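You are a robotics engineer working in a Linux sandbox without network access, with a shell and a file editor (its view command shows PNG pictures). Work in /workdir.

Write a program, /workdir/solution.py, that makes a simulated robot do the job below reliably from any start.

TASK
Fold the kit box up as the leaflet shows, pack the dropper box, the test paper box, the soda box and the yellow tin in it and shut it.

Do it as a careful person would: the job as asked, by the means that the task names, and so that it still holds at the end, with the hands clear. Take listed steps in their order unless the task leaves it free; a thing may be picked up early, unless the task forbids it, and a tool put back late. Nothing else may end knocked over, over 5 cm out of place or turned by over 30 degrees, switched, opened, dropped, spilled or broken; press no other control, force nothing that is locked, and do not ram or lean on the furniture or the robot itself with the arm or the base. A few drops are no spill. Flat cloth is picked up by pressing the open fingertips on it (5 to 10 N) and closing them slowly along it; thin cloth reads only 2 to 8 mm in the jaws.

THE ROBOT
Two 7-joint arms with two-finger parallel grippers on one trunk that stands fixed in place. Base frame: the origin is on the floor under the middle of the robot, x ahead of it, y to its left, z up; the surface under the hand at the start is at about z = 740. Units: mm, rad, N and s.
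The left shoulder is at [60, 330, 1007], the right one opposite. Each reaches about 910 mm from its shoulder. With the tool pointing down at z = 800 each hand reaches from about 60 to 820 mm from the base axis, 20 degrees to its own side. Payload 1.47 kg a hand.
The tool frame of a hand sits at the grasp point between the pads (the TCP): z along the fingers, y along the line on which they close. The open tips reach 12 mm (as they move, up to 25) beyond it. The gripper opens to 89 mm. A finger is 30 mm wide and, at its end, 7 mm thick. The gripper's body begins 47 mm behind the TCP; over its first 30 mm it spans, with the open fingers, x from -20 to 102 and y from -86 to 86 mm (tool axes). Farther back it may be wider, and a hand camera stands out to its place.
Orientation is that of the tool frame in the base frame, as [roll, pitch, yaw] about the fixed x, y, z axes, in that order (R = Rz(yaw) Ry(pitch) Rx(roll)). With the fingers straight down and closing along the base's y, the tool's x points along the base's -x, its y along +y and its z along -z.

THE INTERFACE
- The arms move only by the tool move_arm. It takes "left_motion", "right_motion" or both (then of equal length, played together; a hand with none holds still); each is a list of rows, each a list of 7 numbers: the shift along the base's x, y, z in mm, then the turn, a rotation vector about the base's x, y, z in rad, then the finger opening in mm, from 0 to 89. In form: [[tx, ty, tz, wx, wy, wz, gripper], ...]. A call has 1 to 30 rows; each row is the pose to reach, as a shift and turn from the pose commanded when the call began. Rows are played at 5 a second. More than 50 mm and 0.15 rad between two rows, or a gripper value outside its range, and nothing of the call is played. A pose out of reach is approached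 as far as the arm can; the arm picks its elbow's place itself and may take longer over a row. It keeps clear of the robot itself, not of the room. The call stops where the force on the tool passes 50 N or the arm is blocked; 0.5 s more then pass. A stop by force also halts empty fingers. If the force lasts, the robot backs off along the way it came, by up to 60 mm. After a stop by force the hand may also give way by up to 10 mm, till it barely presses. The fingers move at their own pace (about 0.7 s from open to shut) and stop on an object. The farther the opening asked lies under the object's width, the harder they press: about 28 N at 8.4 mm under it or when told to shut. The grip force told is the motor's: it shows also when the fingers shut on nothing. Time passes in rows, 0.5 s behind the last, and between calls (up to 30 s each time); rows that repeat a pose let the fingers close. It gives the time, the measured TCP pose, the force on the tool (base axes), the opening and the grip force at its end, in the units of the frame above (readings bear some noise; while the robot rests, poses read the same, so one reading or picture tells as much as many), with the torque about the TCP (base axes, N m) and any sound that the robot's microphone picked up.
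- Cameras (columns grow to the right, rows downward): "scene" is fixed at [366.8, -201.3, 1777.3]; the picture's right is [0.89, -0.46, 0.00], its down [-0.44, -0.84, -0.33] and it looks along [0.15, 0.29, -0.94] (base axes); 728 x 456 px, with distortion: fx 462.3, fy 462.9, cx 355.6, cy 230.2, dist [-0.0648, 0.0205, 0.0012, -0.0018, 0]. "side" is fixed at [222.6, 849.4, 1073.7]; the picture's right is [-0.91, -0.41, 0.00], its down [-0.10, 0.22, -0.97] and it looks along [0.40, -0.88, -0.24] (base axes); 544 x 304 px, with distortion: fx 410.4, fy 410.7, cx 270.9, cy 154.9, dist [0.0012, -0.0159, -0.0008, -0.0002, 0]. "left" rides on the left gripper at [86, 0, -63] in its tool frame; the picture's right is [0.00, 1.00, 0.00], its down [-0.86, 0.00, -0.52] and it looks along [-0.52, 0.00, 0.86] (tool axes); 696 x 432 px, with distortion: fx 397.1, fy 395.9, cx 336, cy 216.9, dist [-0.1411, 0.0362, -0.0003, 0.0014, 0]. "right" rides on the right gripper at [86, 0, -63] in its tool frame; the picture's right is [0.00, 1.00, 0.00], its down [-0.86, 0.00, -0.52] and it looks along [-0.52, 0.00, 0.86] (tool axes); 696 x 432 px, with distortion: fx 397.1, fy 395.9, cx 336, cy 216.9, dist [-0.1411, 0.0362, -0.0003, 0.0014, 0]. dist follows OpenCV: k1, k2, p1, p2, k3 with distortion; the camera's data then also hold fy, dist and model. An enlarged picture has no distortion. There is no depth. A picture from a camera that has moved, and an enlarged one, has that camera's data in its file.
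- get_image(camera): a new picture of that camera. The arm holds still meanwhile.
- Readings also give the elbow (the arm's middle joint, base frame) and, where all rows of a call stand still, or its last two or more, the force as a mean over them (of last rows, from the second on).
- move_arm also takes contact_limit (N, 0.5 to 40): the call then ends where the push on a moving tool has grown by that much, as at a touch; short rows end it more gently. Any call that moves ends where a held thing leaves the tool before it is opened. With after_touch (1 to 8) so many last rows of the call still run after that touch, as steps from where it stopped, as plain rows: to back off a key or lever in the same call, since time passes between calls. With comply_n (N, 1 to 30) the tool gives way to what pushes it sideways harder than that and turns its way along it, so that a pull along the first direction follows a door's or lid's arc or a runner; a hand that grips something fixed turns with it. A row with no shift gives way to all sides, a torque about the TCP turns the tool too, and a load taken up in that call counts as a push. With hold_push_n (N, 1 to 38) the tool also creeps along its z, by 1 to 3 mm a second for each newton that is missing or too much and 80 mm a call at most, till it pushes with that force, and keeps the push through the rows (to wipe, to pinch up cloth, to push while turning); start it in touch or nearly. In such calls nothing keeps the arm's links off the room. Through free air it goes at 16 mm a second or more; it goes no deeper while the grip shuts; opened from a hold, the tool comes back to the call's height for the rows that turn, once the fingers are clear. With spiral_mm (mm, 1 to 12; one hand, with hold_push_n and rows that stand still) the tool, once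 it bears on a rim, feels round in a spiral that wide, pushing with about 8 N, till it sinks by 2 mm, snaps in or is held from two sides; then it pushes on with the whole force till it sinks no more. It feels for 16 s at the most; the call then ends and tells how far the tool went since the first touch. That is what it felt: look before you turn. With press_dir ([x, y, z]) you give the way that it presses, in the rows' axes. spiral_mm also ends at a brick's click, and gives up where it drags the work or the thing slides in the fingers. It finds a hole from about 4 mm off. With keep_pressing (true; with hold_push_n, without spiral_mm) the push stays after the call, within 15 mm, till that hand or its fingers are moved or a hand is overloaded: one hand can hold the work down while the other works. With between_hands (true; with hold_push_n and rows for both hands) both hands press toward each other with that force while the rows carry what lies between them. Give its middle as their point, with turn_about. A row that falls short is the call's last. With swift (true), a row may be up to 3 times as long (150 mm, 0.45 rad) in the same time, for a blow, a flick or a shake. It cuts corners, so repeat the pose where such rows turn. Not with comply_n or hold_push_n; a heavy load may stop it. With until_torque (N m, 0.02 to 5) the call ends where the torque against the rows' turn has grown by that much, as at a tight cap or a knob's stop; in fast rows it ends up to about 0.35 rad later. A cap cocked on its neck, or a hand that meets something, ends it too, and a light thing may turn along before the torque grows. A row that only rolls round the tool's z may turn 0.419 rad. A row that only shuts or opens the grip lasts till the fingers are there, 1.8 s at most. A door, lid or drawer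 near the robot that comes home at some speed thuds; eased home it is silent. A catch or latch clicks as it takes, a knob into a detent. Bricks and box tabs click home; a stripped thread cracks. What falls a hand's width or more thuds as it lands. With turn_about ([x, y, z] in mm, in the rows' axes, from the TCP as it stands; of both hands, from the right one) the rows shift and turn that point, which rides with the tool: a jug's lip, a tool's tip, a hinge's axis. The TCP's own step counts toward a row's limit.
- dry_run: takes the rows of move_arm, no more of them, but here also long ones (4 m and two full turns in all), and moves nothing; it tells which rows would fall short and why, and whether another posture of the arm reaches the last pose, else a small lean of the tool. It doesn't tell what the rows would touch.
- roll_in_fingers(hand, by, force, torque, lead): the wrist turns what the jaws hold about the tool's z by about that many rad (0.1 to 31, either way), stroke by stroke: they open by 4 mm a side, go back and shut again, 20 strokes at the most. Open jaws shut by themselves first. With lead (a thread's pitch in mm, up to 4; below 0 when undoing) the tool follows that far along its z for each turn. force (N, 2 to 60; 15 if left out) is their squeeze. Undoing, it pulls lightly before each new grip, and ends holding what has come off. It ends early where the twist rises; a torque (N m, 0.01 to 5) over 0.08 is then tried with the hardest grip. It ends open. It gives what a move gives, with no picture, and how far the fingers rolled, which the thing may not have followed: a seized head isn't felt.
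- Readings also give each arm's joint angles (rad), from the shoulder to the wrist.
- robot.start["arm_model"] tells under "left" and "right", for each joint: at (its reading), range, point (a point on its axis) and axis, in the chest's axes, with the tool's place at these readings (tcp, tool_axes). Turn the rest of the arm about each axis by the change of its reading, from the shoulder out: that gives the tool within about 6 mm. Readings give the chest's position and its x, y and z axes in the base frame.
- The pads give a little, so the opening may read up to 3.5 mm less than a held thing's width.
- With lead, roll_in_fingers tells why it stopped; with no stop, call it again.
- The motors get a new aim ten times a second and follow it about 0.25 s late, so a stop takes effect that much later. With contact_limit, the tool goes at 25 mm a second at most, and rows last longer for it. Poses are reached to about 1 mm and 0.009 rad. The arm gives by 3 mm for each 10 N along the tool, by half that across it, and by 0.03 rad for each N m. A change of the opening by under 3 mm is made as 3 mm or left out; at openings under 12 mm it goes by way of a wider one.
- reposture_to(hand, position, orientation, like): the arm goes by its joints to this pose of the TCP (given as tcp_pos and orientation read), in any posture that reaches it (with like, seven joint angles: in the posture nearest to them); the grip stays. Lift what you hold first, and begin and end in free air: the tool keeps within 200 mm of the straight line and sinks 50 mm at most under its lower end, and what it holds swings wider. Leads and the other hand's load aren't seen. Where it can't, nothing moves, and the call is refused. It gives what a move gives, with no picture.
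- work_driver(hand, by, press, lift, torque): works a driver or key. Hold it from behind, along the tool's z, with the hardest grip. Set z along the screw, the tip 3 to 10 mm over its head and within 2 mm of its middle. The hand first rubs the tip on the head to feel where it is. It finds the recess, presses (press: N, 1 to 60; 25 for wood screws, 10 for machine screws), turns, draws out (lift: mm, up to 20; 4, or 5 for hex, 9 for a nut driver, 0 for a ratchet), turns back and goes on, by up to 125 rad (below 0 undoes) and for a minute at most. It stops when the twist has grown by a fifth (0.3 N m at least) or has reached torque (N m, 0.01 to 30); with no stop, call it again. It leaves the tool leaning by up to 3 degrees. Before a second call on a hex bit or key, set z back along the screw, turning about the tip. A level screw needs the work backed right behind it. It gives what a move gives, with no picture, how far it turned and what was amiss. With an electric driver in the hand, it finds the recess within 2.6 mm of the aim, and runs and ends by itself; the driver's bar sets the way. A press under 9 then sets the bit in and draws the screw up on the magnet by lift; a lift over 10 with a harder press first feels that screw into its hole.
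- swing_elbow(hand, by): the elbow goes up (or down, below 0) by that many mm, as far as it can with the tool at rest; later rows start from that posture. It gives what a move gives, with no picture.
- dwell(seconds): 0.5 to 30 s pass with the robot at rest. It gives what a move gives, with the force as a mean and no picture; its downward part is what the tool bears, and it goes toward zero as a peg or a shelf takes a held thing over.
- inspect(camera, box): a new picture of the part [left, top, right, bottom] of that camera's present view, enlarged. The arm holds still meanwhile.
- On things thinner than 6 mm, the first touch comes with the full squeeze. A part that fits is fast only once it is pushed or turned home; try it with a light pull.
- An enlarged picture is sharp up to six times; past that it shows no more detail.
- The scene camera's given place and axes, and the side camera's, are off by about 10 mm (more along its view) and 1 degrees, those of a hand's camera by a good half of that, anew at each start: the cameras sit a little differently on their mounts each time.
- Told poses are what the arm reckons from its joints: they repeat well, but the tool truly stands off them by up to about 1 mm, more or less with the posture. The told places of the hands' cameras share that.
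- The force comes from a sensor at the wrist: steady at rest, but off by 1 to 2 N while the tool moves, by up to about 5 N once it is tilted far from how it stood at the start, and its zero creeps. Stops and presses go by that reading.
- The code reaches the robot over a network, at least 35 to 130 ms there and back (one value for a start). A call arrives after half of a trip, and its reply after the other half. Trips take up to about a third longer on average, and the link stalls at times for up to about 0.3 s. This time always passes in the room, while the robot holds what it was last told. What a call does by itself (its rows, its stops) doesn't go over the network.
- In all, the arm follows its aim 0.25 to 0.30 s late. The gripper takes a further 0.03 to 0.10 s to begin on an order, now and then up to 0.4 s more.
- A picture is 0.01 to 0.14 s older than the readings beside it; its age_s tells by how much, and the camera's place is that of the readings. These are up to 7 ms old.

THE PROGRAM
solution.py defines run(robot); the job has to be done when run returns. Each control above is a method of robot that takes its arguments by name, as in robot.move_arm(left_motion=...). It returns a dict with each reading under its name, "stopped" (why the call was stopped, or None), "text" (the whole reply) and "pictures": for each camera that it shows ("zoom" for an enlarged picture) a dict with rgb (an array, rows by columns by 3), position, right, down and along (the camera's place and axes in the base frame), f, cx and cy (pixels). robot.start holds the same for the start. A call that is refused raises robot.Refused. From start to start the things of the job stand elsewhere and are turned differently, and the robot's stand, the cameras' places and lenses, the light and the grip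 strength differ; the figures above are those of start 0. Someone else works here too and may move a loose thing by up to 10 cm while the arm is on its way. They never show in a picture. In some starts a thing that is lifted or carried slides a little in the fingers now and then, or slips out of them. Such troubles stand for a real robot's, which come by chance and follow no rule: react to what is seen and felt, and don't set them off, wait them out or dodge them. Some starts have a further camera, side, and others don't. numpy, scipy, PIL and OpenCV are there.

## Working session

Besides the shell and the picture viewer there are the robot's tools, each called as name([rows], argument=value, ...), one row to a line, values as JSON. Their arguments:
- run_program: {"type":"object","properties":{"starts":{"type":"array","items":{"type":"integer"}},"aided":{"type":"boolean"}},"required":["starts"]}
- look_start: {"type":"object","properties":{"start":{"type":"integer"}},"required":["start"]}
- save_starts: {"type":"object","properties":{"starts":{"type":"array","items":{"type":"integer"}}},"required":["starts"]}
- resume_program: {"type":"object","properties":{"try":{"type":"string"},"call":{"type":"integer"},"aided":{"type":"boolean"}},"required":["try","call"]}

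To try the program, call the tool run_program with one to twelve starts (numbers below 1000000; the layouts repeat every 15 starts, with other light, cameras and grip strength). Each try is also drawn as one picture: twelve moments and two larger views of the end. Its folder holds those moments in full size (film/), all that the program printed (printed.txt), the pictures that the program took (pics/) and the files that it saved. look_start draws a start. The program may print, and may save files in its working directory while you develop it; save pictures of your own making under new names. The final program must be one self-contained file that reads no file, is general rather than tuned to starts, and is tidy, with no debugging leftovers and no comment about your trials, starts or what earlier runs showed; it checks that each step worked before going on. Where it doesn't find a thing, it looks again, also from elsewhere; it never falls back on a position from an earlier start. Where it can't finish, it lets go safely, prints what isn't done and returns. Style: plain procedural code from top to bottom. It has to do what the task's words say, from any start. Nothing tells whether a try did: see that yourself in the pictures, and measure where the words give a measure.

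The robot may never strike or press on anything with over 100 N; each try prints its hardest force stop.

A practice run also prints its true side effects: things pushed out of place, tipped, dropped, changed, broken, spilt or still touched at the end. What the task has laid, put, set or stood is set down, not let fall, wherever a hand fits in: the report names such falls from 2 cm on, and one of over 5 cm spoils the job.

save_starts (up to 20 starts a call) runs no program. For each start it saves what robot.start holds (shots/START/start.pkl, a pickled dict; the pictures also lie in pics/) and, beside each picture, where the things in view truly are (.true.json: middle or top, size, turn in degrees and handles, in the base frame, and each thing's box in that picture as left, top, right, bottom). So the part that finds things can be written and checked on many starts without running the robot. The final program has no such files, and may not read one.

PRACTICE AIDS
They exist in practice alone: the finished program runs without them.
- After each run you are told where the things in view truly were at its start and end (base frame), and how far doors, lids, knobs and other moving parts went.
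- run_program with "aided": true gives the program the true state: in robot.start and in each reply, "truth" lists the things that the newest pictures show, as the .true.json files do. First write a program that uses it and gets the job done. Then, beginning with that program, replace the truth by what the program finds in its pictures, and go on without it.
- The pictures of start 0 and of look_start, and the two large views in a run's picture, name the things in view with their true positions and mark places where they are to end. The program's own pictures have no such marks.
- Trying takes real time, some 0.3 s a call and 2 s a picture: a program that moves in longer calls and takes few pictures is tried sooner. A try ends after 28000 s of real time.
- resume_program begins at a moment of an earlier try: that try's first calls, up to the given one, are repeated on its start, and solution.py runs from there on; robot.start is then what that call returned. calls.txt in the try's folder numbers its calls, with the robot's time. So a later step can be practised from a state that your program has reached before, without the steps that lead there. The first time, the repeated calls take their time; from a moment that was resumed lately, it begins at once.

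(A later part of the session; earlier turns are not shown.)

```bash
cd /workdir; ls dev; ls runs | tail -30
```

```text
bak040
bak042
bak043
bak044
bak045
bak046
blank.py
build.py
core.py
dbg.py
dbg2.py
e1.py
e2.py
e3.py
e4.py
e5.py
ed.py
final046.py
fold.py
fold_028.py
geo.py
gm.py
items.py
kin.py
km.py
km2.py
km3.py
km4.py
lay.py
lib0.py
lint.py
lk.py
mock.py
model.py
mont.py
mounts.pkl
off.py
ov.py
ov2.py
pick.py
plan.py
rect.py
res.py
res2.py
s1.py
see.py
shut.py
sight.py
smoke.py
t1.py
t10.py
t11.py
t12.py
t2.py
t3.py
t4.py
t5.py
t6.py
t7.py
t8.py
t9.py
tb.py
tc.py
tf.py
tfb.py
th.py
tm.py
top.py
v1.py
v2.py
v3.py
v4.py
v5.py
v6.py
v7.py
x1.py
x2.py
x3.py
044_start48
044_start49
044_start53
044_start54
044_start55
044_start57
045_start45
045_start54
045_start61
045_start62
045_start63
045_start65
045_start66
045_start68
045_start70
045_start71
045_start73
045_start74
046_start75
046_start76
046_start77
046_start78
046_start79
046_start80
046_start81
046_start82
046_start83
046_start84
046_start85
046_start86
```

```bash
cd /workdir/dev; cat fold.py
```

```text
# Folding

# Where a hand holds the box down: the hand, v, the height there, heading, lean, push.
HOLDS = {'floor rear': ('L', 35, 3, 90, 0.5, 27), 'floor front': ('F', -35, 3, -90, -0.5, 27),
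         'lid': ('F', 175, 3, -90, -0.5, 27), 'front wall': ('F', -77, 49, 0, -0.7, 22)}
GAP = 52


def feel_down(hand, depth, limit=2.5):
    return move({hand: [shifted(hand, A(0, 0, -depth))]}, step=1.5, contact_limit=limit)


def press(paths, push, **options):
    move(paths, hold_push_n=push, keep_pressing=True, press_dir=DOWN, **options)


def release(height=HIGH):
    """Ends the hold the way the arm has given, so that the card isn't drawn along."""
    if S['holding']:
        role, *_, push = HOLDS[S['holding']]
        hand, S['holding'] = S[role], None
        given = (measured(hand) - S['aim'][hand])[:2]
        move({hand: [shifted(hand, A(*given, 0.75 * push + up)) for up in (0, min(height, 20))]}, step=7, rest=2)
        rebase(hand)
        rise(hand, height)


def hold(spot):
    """Holds the box down. The arm gives outward as it presses, so it is drawn in by as much."""
    if S['holding'] == spot:
        return
    release()
    role, v, z, heading, lean, push = HOLDS[spot]
    hand = S[role]
    check([from_end('L', 270) if role == 'F' else from_end('F', -150)])
    move({hand: [at(0, v, height, heading, (0, lean)) for height in (130, z + 15)]}, rest=1)
    if not feel_down(hand, 16) or abs(tip(hand)[2] - z - 6) > 5:
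        raise Trouble('the %s is not where it should be' % spot)
    S['holding'] = spot
    inward = 0.16 * push * unit(shoulder(hand) - S['aim'][hand][:2])
    for share in (0.5, 1):
        press({hand: [shifted(hand, A(*inward, 0))]}, share * push, step=1.5, rest=2)
    D.log('hold ' + spot, hand)


def brace(d, amount=4, share=1):
    """Shifts the holding hand until it pulls the card along d with so many newtons. Over a third of its push, the card slides."""
    role, *_, push = HOLDS[S['holding']]
    shift = way(*(force(S[role])[:2] + amount * d) / 1.3)
    press({S[role]: [shifted(S[role], shift)]}, share * push, step=2.5, rest=3)
    D.log('braced', S[role])


def steer(spot):
    """Slides the held box back where a spot of it has crept from its place. Tells whether it had to."""
    lack = frame(S['pose'])[:2] @ (in_base(spot, S['goal']) - in_base(spot, S['pose']))
    if -5 < lack[0] < 8 and abs(lack[1]) < 20:
        return False
    brace(unit(lack), 6 + 1.3 * min(np.linalg.norm(lack), 50), 0.6)
    S['pose'] = S['pose'] + way(*unit(lack) * min(np.linalg.norm(lack), 50))
    brace(np.zeros(2))
    return True


def drag(goal):
    """Slides the flat blank under the fingertips of both hands. It lags behind them, so they go farther."""
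    pose, spots, paths = S['pose'], {}, {}
    for role, heading, choices in (('F', -60, (-165, -110, -50)), ('L', 60, (315, 270, 220, 170))):
        choices = [A(u, v, 0) for v in choices for u in (0, 40)]
        spot = next((p for p in choices if read(S['from rim'], in_base(p, pose)) > 30), choices[-1])
        spots[S[role]] = spot
        paths[S[role]] = [at(*spot[:2], z, heading, (0, heading / 300)) for z in (150, 16)]
    move(paths, rest=1)
    for hand in spots:
        if not feel_down(hand, 18):
            raise Trouble('the blank is not felt')
    press({hand: [S['aim'][hand]] for hand in spots}, 7, rest=3)
    for hand, spot in spots.items():
        shift = 1.2 * (in_base(spot, goal) - in_base(spot, pose))
        paths[hand] = [shifted(hand, shift + 4 * unit(shift) - (2, 0, 0))]
        paths[hand][0][3] += goal[2] - pose[2]
    press(paths, 7, step=8, rest=2)
    move({hand: [shifted(hand, A(0, 0, 60))] for hand in spots}, step=15, rest=2)
    for hand in spots:
        rebase(hand)


def arrange():
    """Sets aside what lies in the blank's way, slides the blank to its goal and holds it there."""
    release()
    take_stock()
    goal = A(*S['goal'][:2], S['pose'][2] + signed(S['goal'][2] - S['pose'][2]))
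    D.say('arrange', S['pose'], goal)
    if make_room(goal):
        if (abs(goal - S['pose']) > (6, 8, 2)).any():
            return drag(goal)
        hold('floor rear')
        check([from_end('F', -150)])
        return (abs(goal - S['pose']) < (15, 15, 4)).all()


def finger(hinge, d, s, z, heading):
    """The open hand, tilted outward, with the pad's edge of its outer finger s out from a hinge."""
    c, n = cs(11 if d[0] < 0 else 6)
    return at(*(hinge + d * (s - GAP / 2 * c)), z + GAP / 2 * n, heading, d * n / c, GAP)


def finger_place(hand, hinge, d):
    return A((tip(hand)[:2] - hinge) @ d, tip(hand)[2]) + GAP / 2 * cs(-11 if d[0] < 0 else -6)


def lift_edge(hand, hinge, d, length, heading, push):
    """Pushes the pad against a flat panel's edge and takes it up. Gives the hinge as felt, and the finger's lowest level."""
    pose = lambda s, z: finger(hinge, d, s, z, heading)
    move({hand: [pose(length + 6, HIGH), pose(length + 6, 7)]}, rest=2)
    feel_down(hand, 10, 2)
    low = finger_place(hand, hinge, d)[1]
    if low > 2.6:
        raise Trouble('the finger lands on something beside the card')
    sink = 0.7 + 2.2 * max(d[0], 0)
    move({hand: [pose(length + 6, low - 0.7), pose(length + 1, low - 0.7), pose(length - 6, low - sink)]}, step=3, rest=1)
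    for arc, slope in (((0, 0, 0), 0), ((8, 20, 32), 12), ((40, 48), 36)):
        path = [pose(length * c - 6, low + length * s - sink + 0.7 * (s > 0)) for c, s in cs(arc).T]
        move({hand: path}, rest=1, hold_push_n=push, keep_pressing=True, press_dir=(-way(*d * cs(slope)[0], cs(slope)[1])).tolist())
        if slope == 0:
            felt = finger_place(hand, hinge, d)[0] - length
        D.lift(arc[-1], low, finger_place(hand, hinge, d), force(hand))
    move({hand: [shifted(hand, way(*-d * 0.33, 0.12) * length)]}, step=3, rest=2)
    D.log('further', hand)
    move({hand: [shifted(hand, way(*d * 55))]}, step=12, rest=1)
    rebase(hand)
    D.show('lifted')
    return hinge + d * np.clip(felt, -3, 3), low


def fold_over(hand, hinge, d, length, heading, start, end, push):
    """Gets a finger behind a panel, raising it first if it lies flat, and folds it to an angle. Gives the hinge."""
    def behind(a, out=0, up=0):
        c, s = cs(a)
        if a < 90:
            return finger(hinge, d, length * c + 1.5 * s - np.interp(a, (40, 80), (4, 0)) + out, max(length * s - 12, low + 0.5) + up, heading)
        return finger(hinge, d, (length - 10) * c + 1.5 * s, 1.5 + (length - 10) * s - 1.5 * c, heading)
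    low, first = 2.5, max(start - 25, 14)
    if start < 12:
        hinge, low = lift_edge(hand, hinge, d, length, heading, push)
    move({hand: [behind(first, 14, 27 if start < 12 else 80), behind(first, 14, 6), behind(first, 14)]}, step=15, rest=1)
    move({hand: [behind(a) for a in np.linspace(first, end, 14)]}, step=6, rest=1)
    rebase(hand)
    move({hand: [behind(end)]}, step=3, rest=2)
    D.log('over', hand)
    return hinge


def fold_panel(name, end, seconds, enough):
    """Folds a side or the flap up from the table, so far that it springs back to the angle that is wanted."""
    _, hinge, d, outline = PANELS[name]
    length = ((outline - hinge[:2]) @ d[:2]).max()
    role, spot, post, v, heading = ('L', 'lid', 290, hinge[1], 0) if name == 'flap' else ('F', 'floor rear', -150, -35, -90)
    hand, hinge, d = S[role], A(hinge[0], v), d[:2]
    hold(spot)
    check([from_end(role, post)], name)
    if S['angle'][name] >= enough:
        return True
    if d[0] and steer(A(*hinge, 0)):
        check([from_end(role, post)])
    brace(d, 4 if d[0] < 0 else 6)
    hinge = fold_over(hand, hinge, d, length, heading, S['angle'][name], end, 8 if d[0] < 0 else 13)
    wait(seconds)
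    path = (-4, length - 10), (10, length - 10), (28, length + 12), (28, HIGH)
    move({hand: [finger(hinge, d, s, z, heading) for s, z in path if s > length * cs(end)[0]]}, step=14, rest=1)
    rebase(hand)
    S['angle'][name] = 0.55 * end


def fold_ear(name):
    """Folds an ear in. A back ear goes further: if it overhung the back wall's crease, it could wedge that wall."""
    role, spot, end, far = ('F', 'floor rear', -1, 152) if name[0] == 'front ear' else ('L', 'floor front', 1, 160)
    hand = S[role]

    def pose(a, z=10, out=0):
        c, s = cs(a)
        u, v = 81.5 - 32 * s + 1.5 * c + np.clip(30 * c, -7, 7) + out, 98 + 32 * c + 1.5 * s
        return at(name[1] * u, end * v, z, 90 * end, (0, 0.2 * end))
    hold(spot)
    check([from_end(role, 150 * end)], name)
    if S['angle'][name] >= 70:
        return True
    move({hand: [pose(0, HIGH, 36), pose(0, 22, 36), pose(0, 10, 28)]})
    move({hand: [pose(a) for a in np.linspace(0, far, 12)]}, step=8, rest=2)
    wait(6)
    move({hand: [pose(a) for a in np.linspace(far, 60, 5)] + [pose(60, HIGH)]}, step=20)
    S['angle'][name] = 85


def raise_front():
    """Stands the inner wall up, pinches it and draws the front wall up by it."""
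    hand, hinge, d = S['F'], A(0, -138.3), A(0, -1)
    hold('floor rear')
    check([from_end('F', -170), from_above(-95, 270)], 'front wall', 'wall top')
    if S['angle']['front wall'] >= 25:
        return True
    brace(d, 2)
    hinge = fold_over(hand, hinge, d, 48.2, 0, 2 * S['angle']['wall top'], 90, 8)
    pose = lambda v, z, opening: at(0, hinge[1] + v, z, 0, opening=opening)
    move({hand: [pose(20, 30, 44), pose(10, 22, 24), pose(0, 20, 6), pose(0, 20, 0)]}, step=4, rest=2)
    D.log('pinch', hand)
    if pinched(hand):
        arc = [pose(51.7 * (1 - c), 20 + 47 * s, 0) for c, s in cs(np.linspace(0, 88, 9)).T]
        move({hand: arc + arc[-1:] * 4 + arc[:4:-1]}, step=6, rest=1)
        S['angle'].update({'front wall': 41, 'wall top': 18})
        release()
    move({hand: [shifted(hand, 0, 70)]}, rest=2)
    move({hand: [shifted(hand, A(0, 0, 60))]}, rest=2)
    rebase(hand)


def lock_front():
    """Rolls the inner wall over the ears, pinches it to the front wall and presses its tabs into the slots."""
    hand = S['F']

    def inner(v, z, opening=52, tilt=10):
        c, s = cs(tilt)
        return at(0, v - opening / 2 * c, z - opening / 2 * s, 0, (0, -s / c), opening)
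    check([from_end('F', -170), from_above(-95, 270)], 'front wall', 'wall top')
    if S['angle']['front wall'] >= 80:
        if S['clicks'] < 2:
            hold('front wall')
            wait(2)
            release()
        S['angle'].update(LOCKED)
        S['locked'] = S['clicks'] >= 2
        return S['locked']
    hold('floor rear')
    S['clicks'] = 0
    if S['angle']['wall top'] < 30:
        move({hand: [inner(-170, 130), inner(-165, 64)]})
        move({hand: [inner(*p) for p in ((-125, 68), (-95, 80, 64), (-72, 77, 76), (-61, 64, 76), (-56, 52, 76))]}, step=7, rest=1)
        D.show('rolled')
        move({hand: [inner(-55, 50, opening) for opening in np.linspace(70, 34, 10)]}, rest=2)
    else:
        move({hand: [inner(-110, 150, 60, 42), inner(-105, 72, 60, 42)]})
        move({hand: [inner(*p) for p in ((-75, 80, 60, 42), (-48, 82, 60, 42), (-53, 62, 42, 28), (-55, 50, 34))]}, step=5, turn=4, rest=2)
    D.show('backed')
    move({hand: [inner(-55, 38, 34, 6), inner(-54, 26, 35, 0), inner(-57, 16, 36, -10)]}, step=4, turn=3, rest=1)
    D.log('down', hand); D.show('down')
    for p in ((-64.5, 12, 28.5, -10), (-71, 15.5, 20, -5), (-76, 18, 13, 0), (-82.5, 19, 0, 4)):
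        move({hand: [inner(*p)]}, step=2, rest=2)
        D.log('closing', hand); D.show('closing')
    for _ in range(4):
        if width(hand) < 12.5:
            break
        move({hand: [at(0, -82, 15, 0, (0, 0.17), width(hand) + 4)] * 3 + [at(0, -82, 15, 0, (0, 0.17))]}, turn=4, rest=3)
        move({hand: [at(0, -82, 18, 0, (0, -0.1))]}, turn=3, rest=3)
        D.log('wiggle', hand); D.show('wiggle')
    move({hand: [at(0, -83, 12, 0)]}, step=2, rest=2)
    D.log('seat', hand)
    move({hand: [at(0, -83, z, 0, opening=60) for z in (22, 22, 22, 22, 75)] + [at(0, -77, z, 0, (0, -0.7)) for z in (80, 64)]}, rest=1)
    feel_down(hand, 34, 15)
    D.log('top', hand)
    rebase(hand)
    S['angle'].update(LOCKED)


def pinched(hand):
    return 1.5 < width(hand) < 6


def on_flap(a, f, opening, out=0, aside=0):
    """The pose that pinches the flap, with the lid slanting by a and the flap folded by f."""
    along = cs(a + f)
    v, z = A(86.5, 1.5) + 211 * cs(a) + (16 + out) * along + aside * cs(a + f - 90)
    return at(0, v, z, 0, (-0.15 * (a > 70), along[0] / along[1]), opening)


def raise_back():
    """Pinches the flap and lifts the lid by it until the back wall stands. The flap is straightened on the way."""
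    hand = S['L']
    pose = lambda a, *rest: on_flap(a, np.interp(a, (0, 50, 100), (55, 5, -5)), *rest)
    if slant() > 10:
        stand_by(hand)
        check([from_above(0, 290)], 'back wall', 'lid')
        if S['angle']['back wall'] >= 26:
            return True
    hold('front wall')
    start = slant()
    move({hand: [pose(start, 30, 90, 15), pose(start, 30, 30, 15)]}, step=25, rest=1)
    move({hand: [pose(start, *p) for p in ((30, 12, 15), (16, 4, 8), (6, 0, 2), (0, 0, 0))]}, step=3, rest=3)
    D.log('flap', hand); D.show('pinched'); D.snap('flap', in_base(A(0, 300, 20), S['pose']), 200)
    if pinched(hand):
        S['angle'].update({'back wall': 40, 'flap': 16})
        move({hand: [pose(a, 0) for a in np.linspace(start, 100, 16)]}, step=20, rest=5)
        D.log('up', hand, S['F'])
        D.show('up')
        wait(6)
        start = slant()
        move({hand: [pose(a, 0) for a in np.linspace(100, start, 10)]}, step=20, rest=1)
    move({hand: [pose(start, 30, 12), pose(start, 30, 12), pose(start, 30, 80)]}, step=15, rest=1)
    release()


def on_wing(s, f, opening, out=0):
    """The pose that pinches a wing of the raised lid by its upper corner, with the wing folded by f."""
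    along, outward = A(0, *cs(slant())), A(s * cs(f)[0], *cs(slant() + 90) * cs(f)[1])
    c, n = cs(22)
    axis, camera_side = c * along + n * outward, s * (c * outward - n * along)
    lean = axis[:2] / axis[2]
    x = camera_side @ lean_turn(lean)
    place = A(77 * s, 86.5, 1.5) + 169 * along + 38 * outward + out * axis
    return at(*place, np.degrees(np.arctan2(x[1], x[0])), lean, opening)


def fold_wing(s):
    """Pinches a wing and rolls it so far past square that it springs back to about square."""
    hand = S['L']
    hold('front wall')
    check([from_end('L', 270)], ('wing', s))
    start = max(S['angle']['wing', s], 10)
    if start >= 85:
        return True
    move({hand: [on_wing(s, start, 50, 110), on_wing(s, start, 50, 40)]}, step=30, rest=1)
    move({hand: [on_wing(s, start, 50), on_wing(s, start, 0)]}, step=10, rest=4)
    D.log('wing', hand); D.show('pinched'); D.snap('wing%d' % D.n, in_base(A(60 * s, 220, 110), S['pose']), 220)
    if pinched(hand):
        S['angle']['wing', s] = 88
        move({hand: [on_wing(s, f, 0) for f in np.linspace(start, 148, 20)]}, turn=5, rest=3)
        D.log('rolled', hand, S['F']); D.show('rolled')
        wait(15)
        start = 90
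        move({hand: [on_wing(s, f, 0) for f in np.linspace(148, start, 8)]}, turn=6, rest=1)
    move({hand: [on_wing(s, start, 30)] * 4 + [on_wing(s, start, 30, 90)]}, step=15, rest=1)


def fold_flap():
    """Pinches the flap and folds it in, but leaves it springy enough to hold the lid shut."""
    hand = S['L']
    hold('front wall')
    check([from_end('L', 270)], 'flap')
    a, f = slant(), S['angle']['flap']
    if f >= 48:
        return True
    move({hand: [on_flap(a, f, 60, 80), on_flap(a, f, 60), on_flap(a, f, 0)]}, step=20, rest=4)
    D.log('flap', hand); D.show('pinched')
    if pinched(hand):
        S['angle']['flap'] = 58
        move({hand: [on_flap(*p, 0) for p in np.linspace((a, f), (a - 8, 102), 10)]}, turn=5, rest=3)
        D.log('folded', hand, S['F']); D.show('folded')
        wait(6)
        f = S['angle']['flap']
        move({hand: [on_flap(*p, 0) for p in np.linspace((a - 8, 102), (a, f), 6)]}, turn=6, rest=1)
    move({hand: [on_flap(a, f, 50)] * 4 + [on_flap(a, f, 50, 70)]}, step=15, rest=1)
```

```bash
cd /workdir/dev; cat shut.py; cat km4.py
```

```text
# Packing and shutting

SLOTS = {'dropper box': (-25, 35), 'yellow tin': (44.5, 35), 'test paper box': (-33, -22), 'soda box': (35, -22)}


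def inside(name):
    """Whether an item was last seen on the box's floor, clear of where the wings and the flap go."""
    item = S['items'][name]
    u, v, _ = in_box(lifted(item_rim(item), TABLE), S['pose']).T
    return item['score'] >= SURE and item['size'][2] < 42 and abs(u).max() < 73 and -71 < v.min() and v.max() < 82


def packed(name):
    """Whether an item lies inside and leaves room for those that are still to come."""
    outline = in_box(lifted(item_rim(S['items'][name]), TABLE), S['pose'])[:, :2]
    return inside(name) and not any((abs(outline - SLOTS[other]) < A(*ITEMS[other][0][:2]) / 2 + (-2, 8)).all(1).any()
                                    for other in SLOTS if not inside(other))


def look_inside():
    """Looks straight down into the box and notes its pose and what lies in it."""
    release()
    stand_by(S['L'])
    picture = from_above(0, 290)
    check([picture])
    for name in ITEMS:
        item = sighting(picture, name, around(S['pose'], 110), 0.8)
        if item['score'] >= SURE:
            S['items'][name] = item
            D.item(name, item, 'top', 0)
        elif item['score'] < SEEN and inside(name):
            S['items'][name]['score'] = 0


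def pack():
    """Puts the next item into its slot. Tells whether all lie in the box."""
    look_inside()
    for name in sorted(SLOTS, key=lambda name: -S['fallen'].get(name, 0)):
        if not packed(name):
            close_in(name)
        if not packed(name):
            if take(name):
                put(in_base(A(*SLOTS[name], 0), S['pose'])[:2], S['pose'][2], 3)
            return False
    return True


def against(v, z):
    """The shut hand, leaning toward the lid's end, with the front corner of its tip at a place."""
    return at(0, *(A(v, z) + 15 * unit((1, -0.7))), 90, (0, 0.7))


def behind_lid(a, r=185):
    c, s = cs(a)
    return against(86.5 + r * c + 1.5 * s, 1.5 + r * s - 1.5 * c)


def lid_point(b, along, out):
    c, s = cs(b)
    return A(86.5 - along * s + out * c, 49.8 + along * c + out * s)


def on_lid(b, r, out=0):
    return at(0, *lid_point(b, r, 1.5 + out + 15 * abs(cs(b - 55)[1])), 90, (0, 0.7))


def on_corner(b, x, y, out=0):
    """The open hand with one fingertip on the lid and the other at x, y from the lid's front edge."""
    rear, front = lid_point(b, 120, 1.5 + out), lid_point(b, 162.6 + x, y + out)
    d = rear - front
    return at(0, *(rear + front) / 2, 0, (0, -d[1] / d[0]), np.linalg.norm(d))


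def likeness(pictures, b):
    """How well two views agree on the lid's print if the lid stands at an angle."""
    u, along = np.mgrid[-60:60, 20:152]
    points = in_base(np.dstack([u, *lid_point(b, along, 1.5)]), S['pose'])
    lights = [np.log(np.nan_to_num(sample(picture, project(picture, points))[..., 1]) + 12) for picture in pictures]
    first, second = (cv2.GaussianBlur(light, (0, 0), 1.2) - cv2.GaussianBlur(light, (0, 0), 4) for light in lights)
    return (first * second).sum() / (np.linalg.norm(first) * np.linalg.norm(second) + 1e-9)


def lid_angle():
    """How far the lid has swung from the flat blank; 180 degrees is shut."""
    if S['swung']:
        pictures = [from_above(v, 400) for v in (50, -120)]
        match, b = max((likeness(pictures, b), b) for b in np.arange(50, 100, 0.5))
        D.say('print', match, b); D.pair(pictures)
        if match > 0.6:
            S['angle'].update({'back wall': 88, 'lid': b + 2})
            if b < 87:
                check(pictures)
        else:
            S['angle'].update({'back wall': 50, 'lid': 46})
            check(pictures, 'back wall', 'lid', ranges={'back wall': range(30, 92, 6), 'lid': range(0, 64, 2)})
    return S['angle']['back wall'] + S['angle']['lid']


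def shut():
    """One hand swings the lid over and backs the box; the other tucks the flap in and presses the lid home."""
    front, rear = S['F'], S['L']
    swung = lid_angle()
    if swung >= 177:
        return True
    if swung < 125:
        hold('front wall')
        S['swung'] = True
        move({rear: [at(0, 330, 250, 90, (0, 0.7)), behind_lid(24, 250)]})
        move({rear: [behind_lid(a) for a in np.linspace(24, 88, 8)]
              + [on_lid(b, r) for b, r in ((0, 122), (12, 106), (24, 90), (36, 76), (46, 70))]}, step=14, rest=1)
        D.show('46')
        release(8)
        move({front: [at(0, v, z, 0, (0, -0.7)) for v, z in ((-150, 70), (-170, 150))]}, step=25)
    else:
        move({rear: [at(0, 200, 220, 90, (0, 0.7)), on_lid(30, 70, 25), on_lid(46, 70)]}, step=25)
    move({rear: [on_lid(b, 70) for b in (52, 58, 63, 68)]}, step=6, rest=1)
    D.show('68')
    move({front: [on_corner(68, 26, -16, out) + np.r_[way(0, v), np.zeros(4)] for out, v in ((40, -40), (22, -8), (8, 0))]}, step=25)
    move({front: [on_corner(70, 26, -16)]}, step=4, rest=1)
    move({rear: [on_lid(68, 55, 18), against(104, 80), against(104, 36)]}, step=20)
    move({rear: [against(88.5, 36)]}, step=4, rest=1)
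    D.show('backed')
    move({front: [on_corner(70, *p) for p in ((12, -20), (3, -22), (-7, -21))]}, step=2, rest=2)
    D.show('tucked')
    move({front: [on_corner(b, -7, -21) for b in (73, 76, 80)]}, step=4, rest=1)
    move({front: [on_corner(80, 10, -17), on_corner(80, 28, -12)]}, step=3, rest=2)
    D.show('open')
    move({front: [on_corner(b, 28, -12) for b in (84, 88, 92)]}, step=4, rest=2)
    D.log('home', front, rear)
    D.show('home')
    wait(10)
    move({front: [on_corner(92, 28, -12, 90)]}, step=10, rest=1)
    move({rear: [against(130, 50), against(170, 150)]}, step=10)
    S['angle']['flap'] = 88
    wait(10)
    D.show('left'); D.snap('shut%d' % D.n)


def let_go():
    """Ends whatever the hands were doing and lifts them clear."""
    release()
    for hand in SIDE:
        rebase(hand)
        if S['carrying'] and S['carrying']['hand'] == hand:
            grip, S['carrying'] = S['carrying'], None
            S['items'][grip['name']].update(xy=S['aim'][hand][:2].copy(), score=0)
            S['fallen'][grip['name']] = S['reply']['time']
            if width(hand) > grip['width'] - 4:
                move({hand: [shifted(hand, A(0, 0, -tip(hand)[2]))]}, step=4, contact_limit=5)
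        move({hand: [shifted(hand, 0, max(S['aim'][hand][6], min(width(hand) + 12, 89)))]}, rest=3)
        rise(hand, 130)


def clear_away():
    let_go()
    for hand in SIDE:
        stand_by(hand)


def persist(what, step, *details, rounds=8):
    """Repeats a step, which looks before it acts, until it sees that it is done."""
    if D.skip(what, details): return
    troubled = False
    for _ in range(rounds):
        try:
            if troubled:
                let_go()
            troubled = False
            for role in 'FL':
                if twist(S[role]) > 2 * TWISTED and not (S['holding'] and HOLDS[S['holding']][0] == role):
                    stand_by(S[role])
            if S['lost'] and step is not arrange:
                find_box()
            if step(*details):
                return
        except (Trouble, S['robot'].Refused) as trouble:
            print('%s: %s' % (what, trouble))
            troubled = True
    raise Unfinished(what + ' did not work')


def run(robot):
    begin(robot)
    D.start()
    to_do = ['folded', 'packed', 'shut']
    try:
        survey()
        S['goal'] = work_place()
        persist('bringing the blank into reach', arrange, rounds=14)
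        for s in (1, -1):
            persist('folding a side', fold_panel, ('side', s), 143, 8, 70)
        for name in ('back ear', 'front ear'):
            for s in (-1, 1):
                persist('folding a ' + name, fold_ear, (name, s))
        persist('raising the front wall', raise_front)
        persist('locking the front wall', lock_front)
        persist('turning up the flap as a handle', fold_panel, 'flap', 58, 0.5, 22)
        persist('raising the back wall', raise_back)
        for s in (1, -1):
            persist('folding a wing', fold_wing, s)
        persist('folding the flap', fold_flap)
        to_do.remove('folded')
        persist('packing', pack, rounds=24)
        to_do.remove('packed')
        persist('shutting the lid', shut, rounds=4)
        print('The kit box is folded, packed and shut.')
    except Exception as reason:
        D.failed(reason)
        print('The kit box is not %s: %s.' % (', not '.join(to_do), reason))
    for _ in range(3):
        try:
            clear_away()
            break
        except (Trouble, robot.Refused) as trouble:
            print('clearing the hands: %s' % trouble)
    D.end()
"""kinematic mock of the lid steps over the range of box places"""
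from km2 import *
def lid(run,x,y,verbose=False):
    setup(run,11); rb=S['robot']; S['hold_w']=0; S.update(fallen={},swung=False,nudges={})
    S['pose']=A(x,y*S['mirror'],S['pose'][2]); S['goal']=S['pose'].copy(); S['holding']=None
    def feel(hand,depth,limit=2.5): G['move']({hand:[shifted(hand,A(0,0,-0.6*depth))]},step=3); return True
    G['feel_down']=feel
    if 'width0' not in G: G['width0']=G['width']
    G['width']=lambda h: max(G['width0'](h),3)
    G['print']=lambda *a: print(*a)
    out=[]
    for what,f,a in (('handle',G['fold_panel'],('flap',58,0.5,22)),('back',G['raise_back'],()),('far',G['fold_wing'],(1,)),('near',G['fold_wing'],(-1,)),('flap',G['fold_flap'],())):
        rb.low=np.full(7,9.)
        try: G['persist'](what,f,*a,rounds=3)
        except Exception as e: print(repr(e))
        out.append('%s:%s'%(what,' '.join('j%d=%.2f'%(k+1,m) for k,m in enumerate(rb.low) if m<0.35)))
    print(run,x,y,'stalls',rb.stalls,'resets',rb.resets,'turn %.3f'%rb.turn,out,flush=True)
if __name__=='__main__':
    for run in sys.argv[1:]:
        for x,y in ((455,-9),(455,-137),(505,-73),(550,-9),(550,-120),(595,-50),(595,-90)): lid(run,x,y)
```

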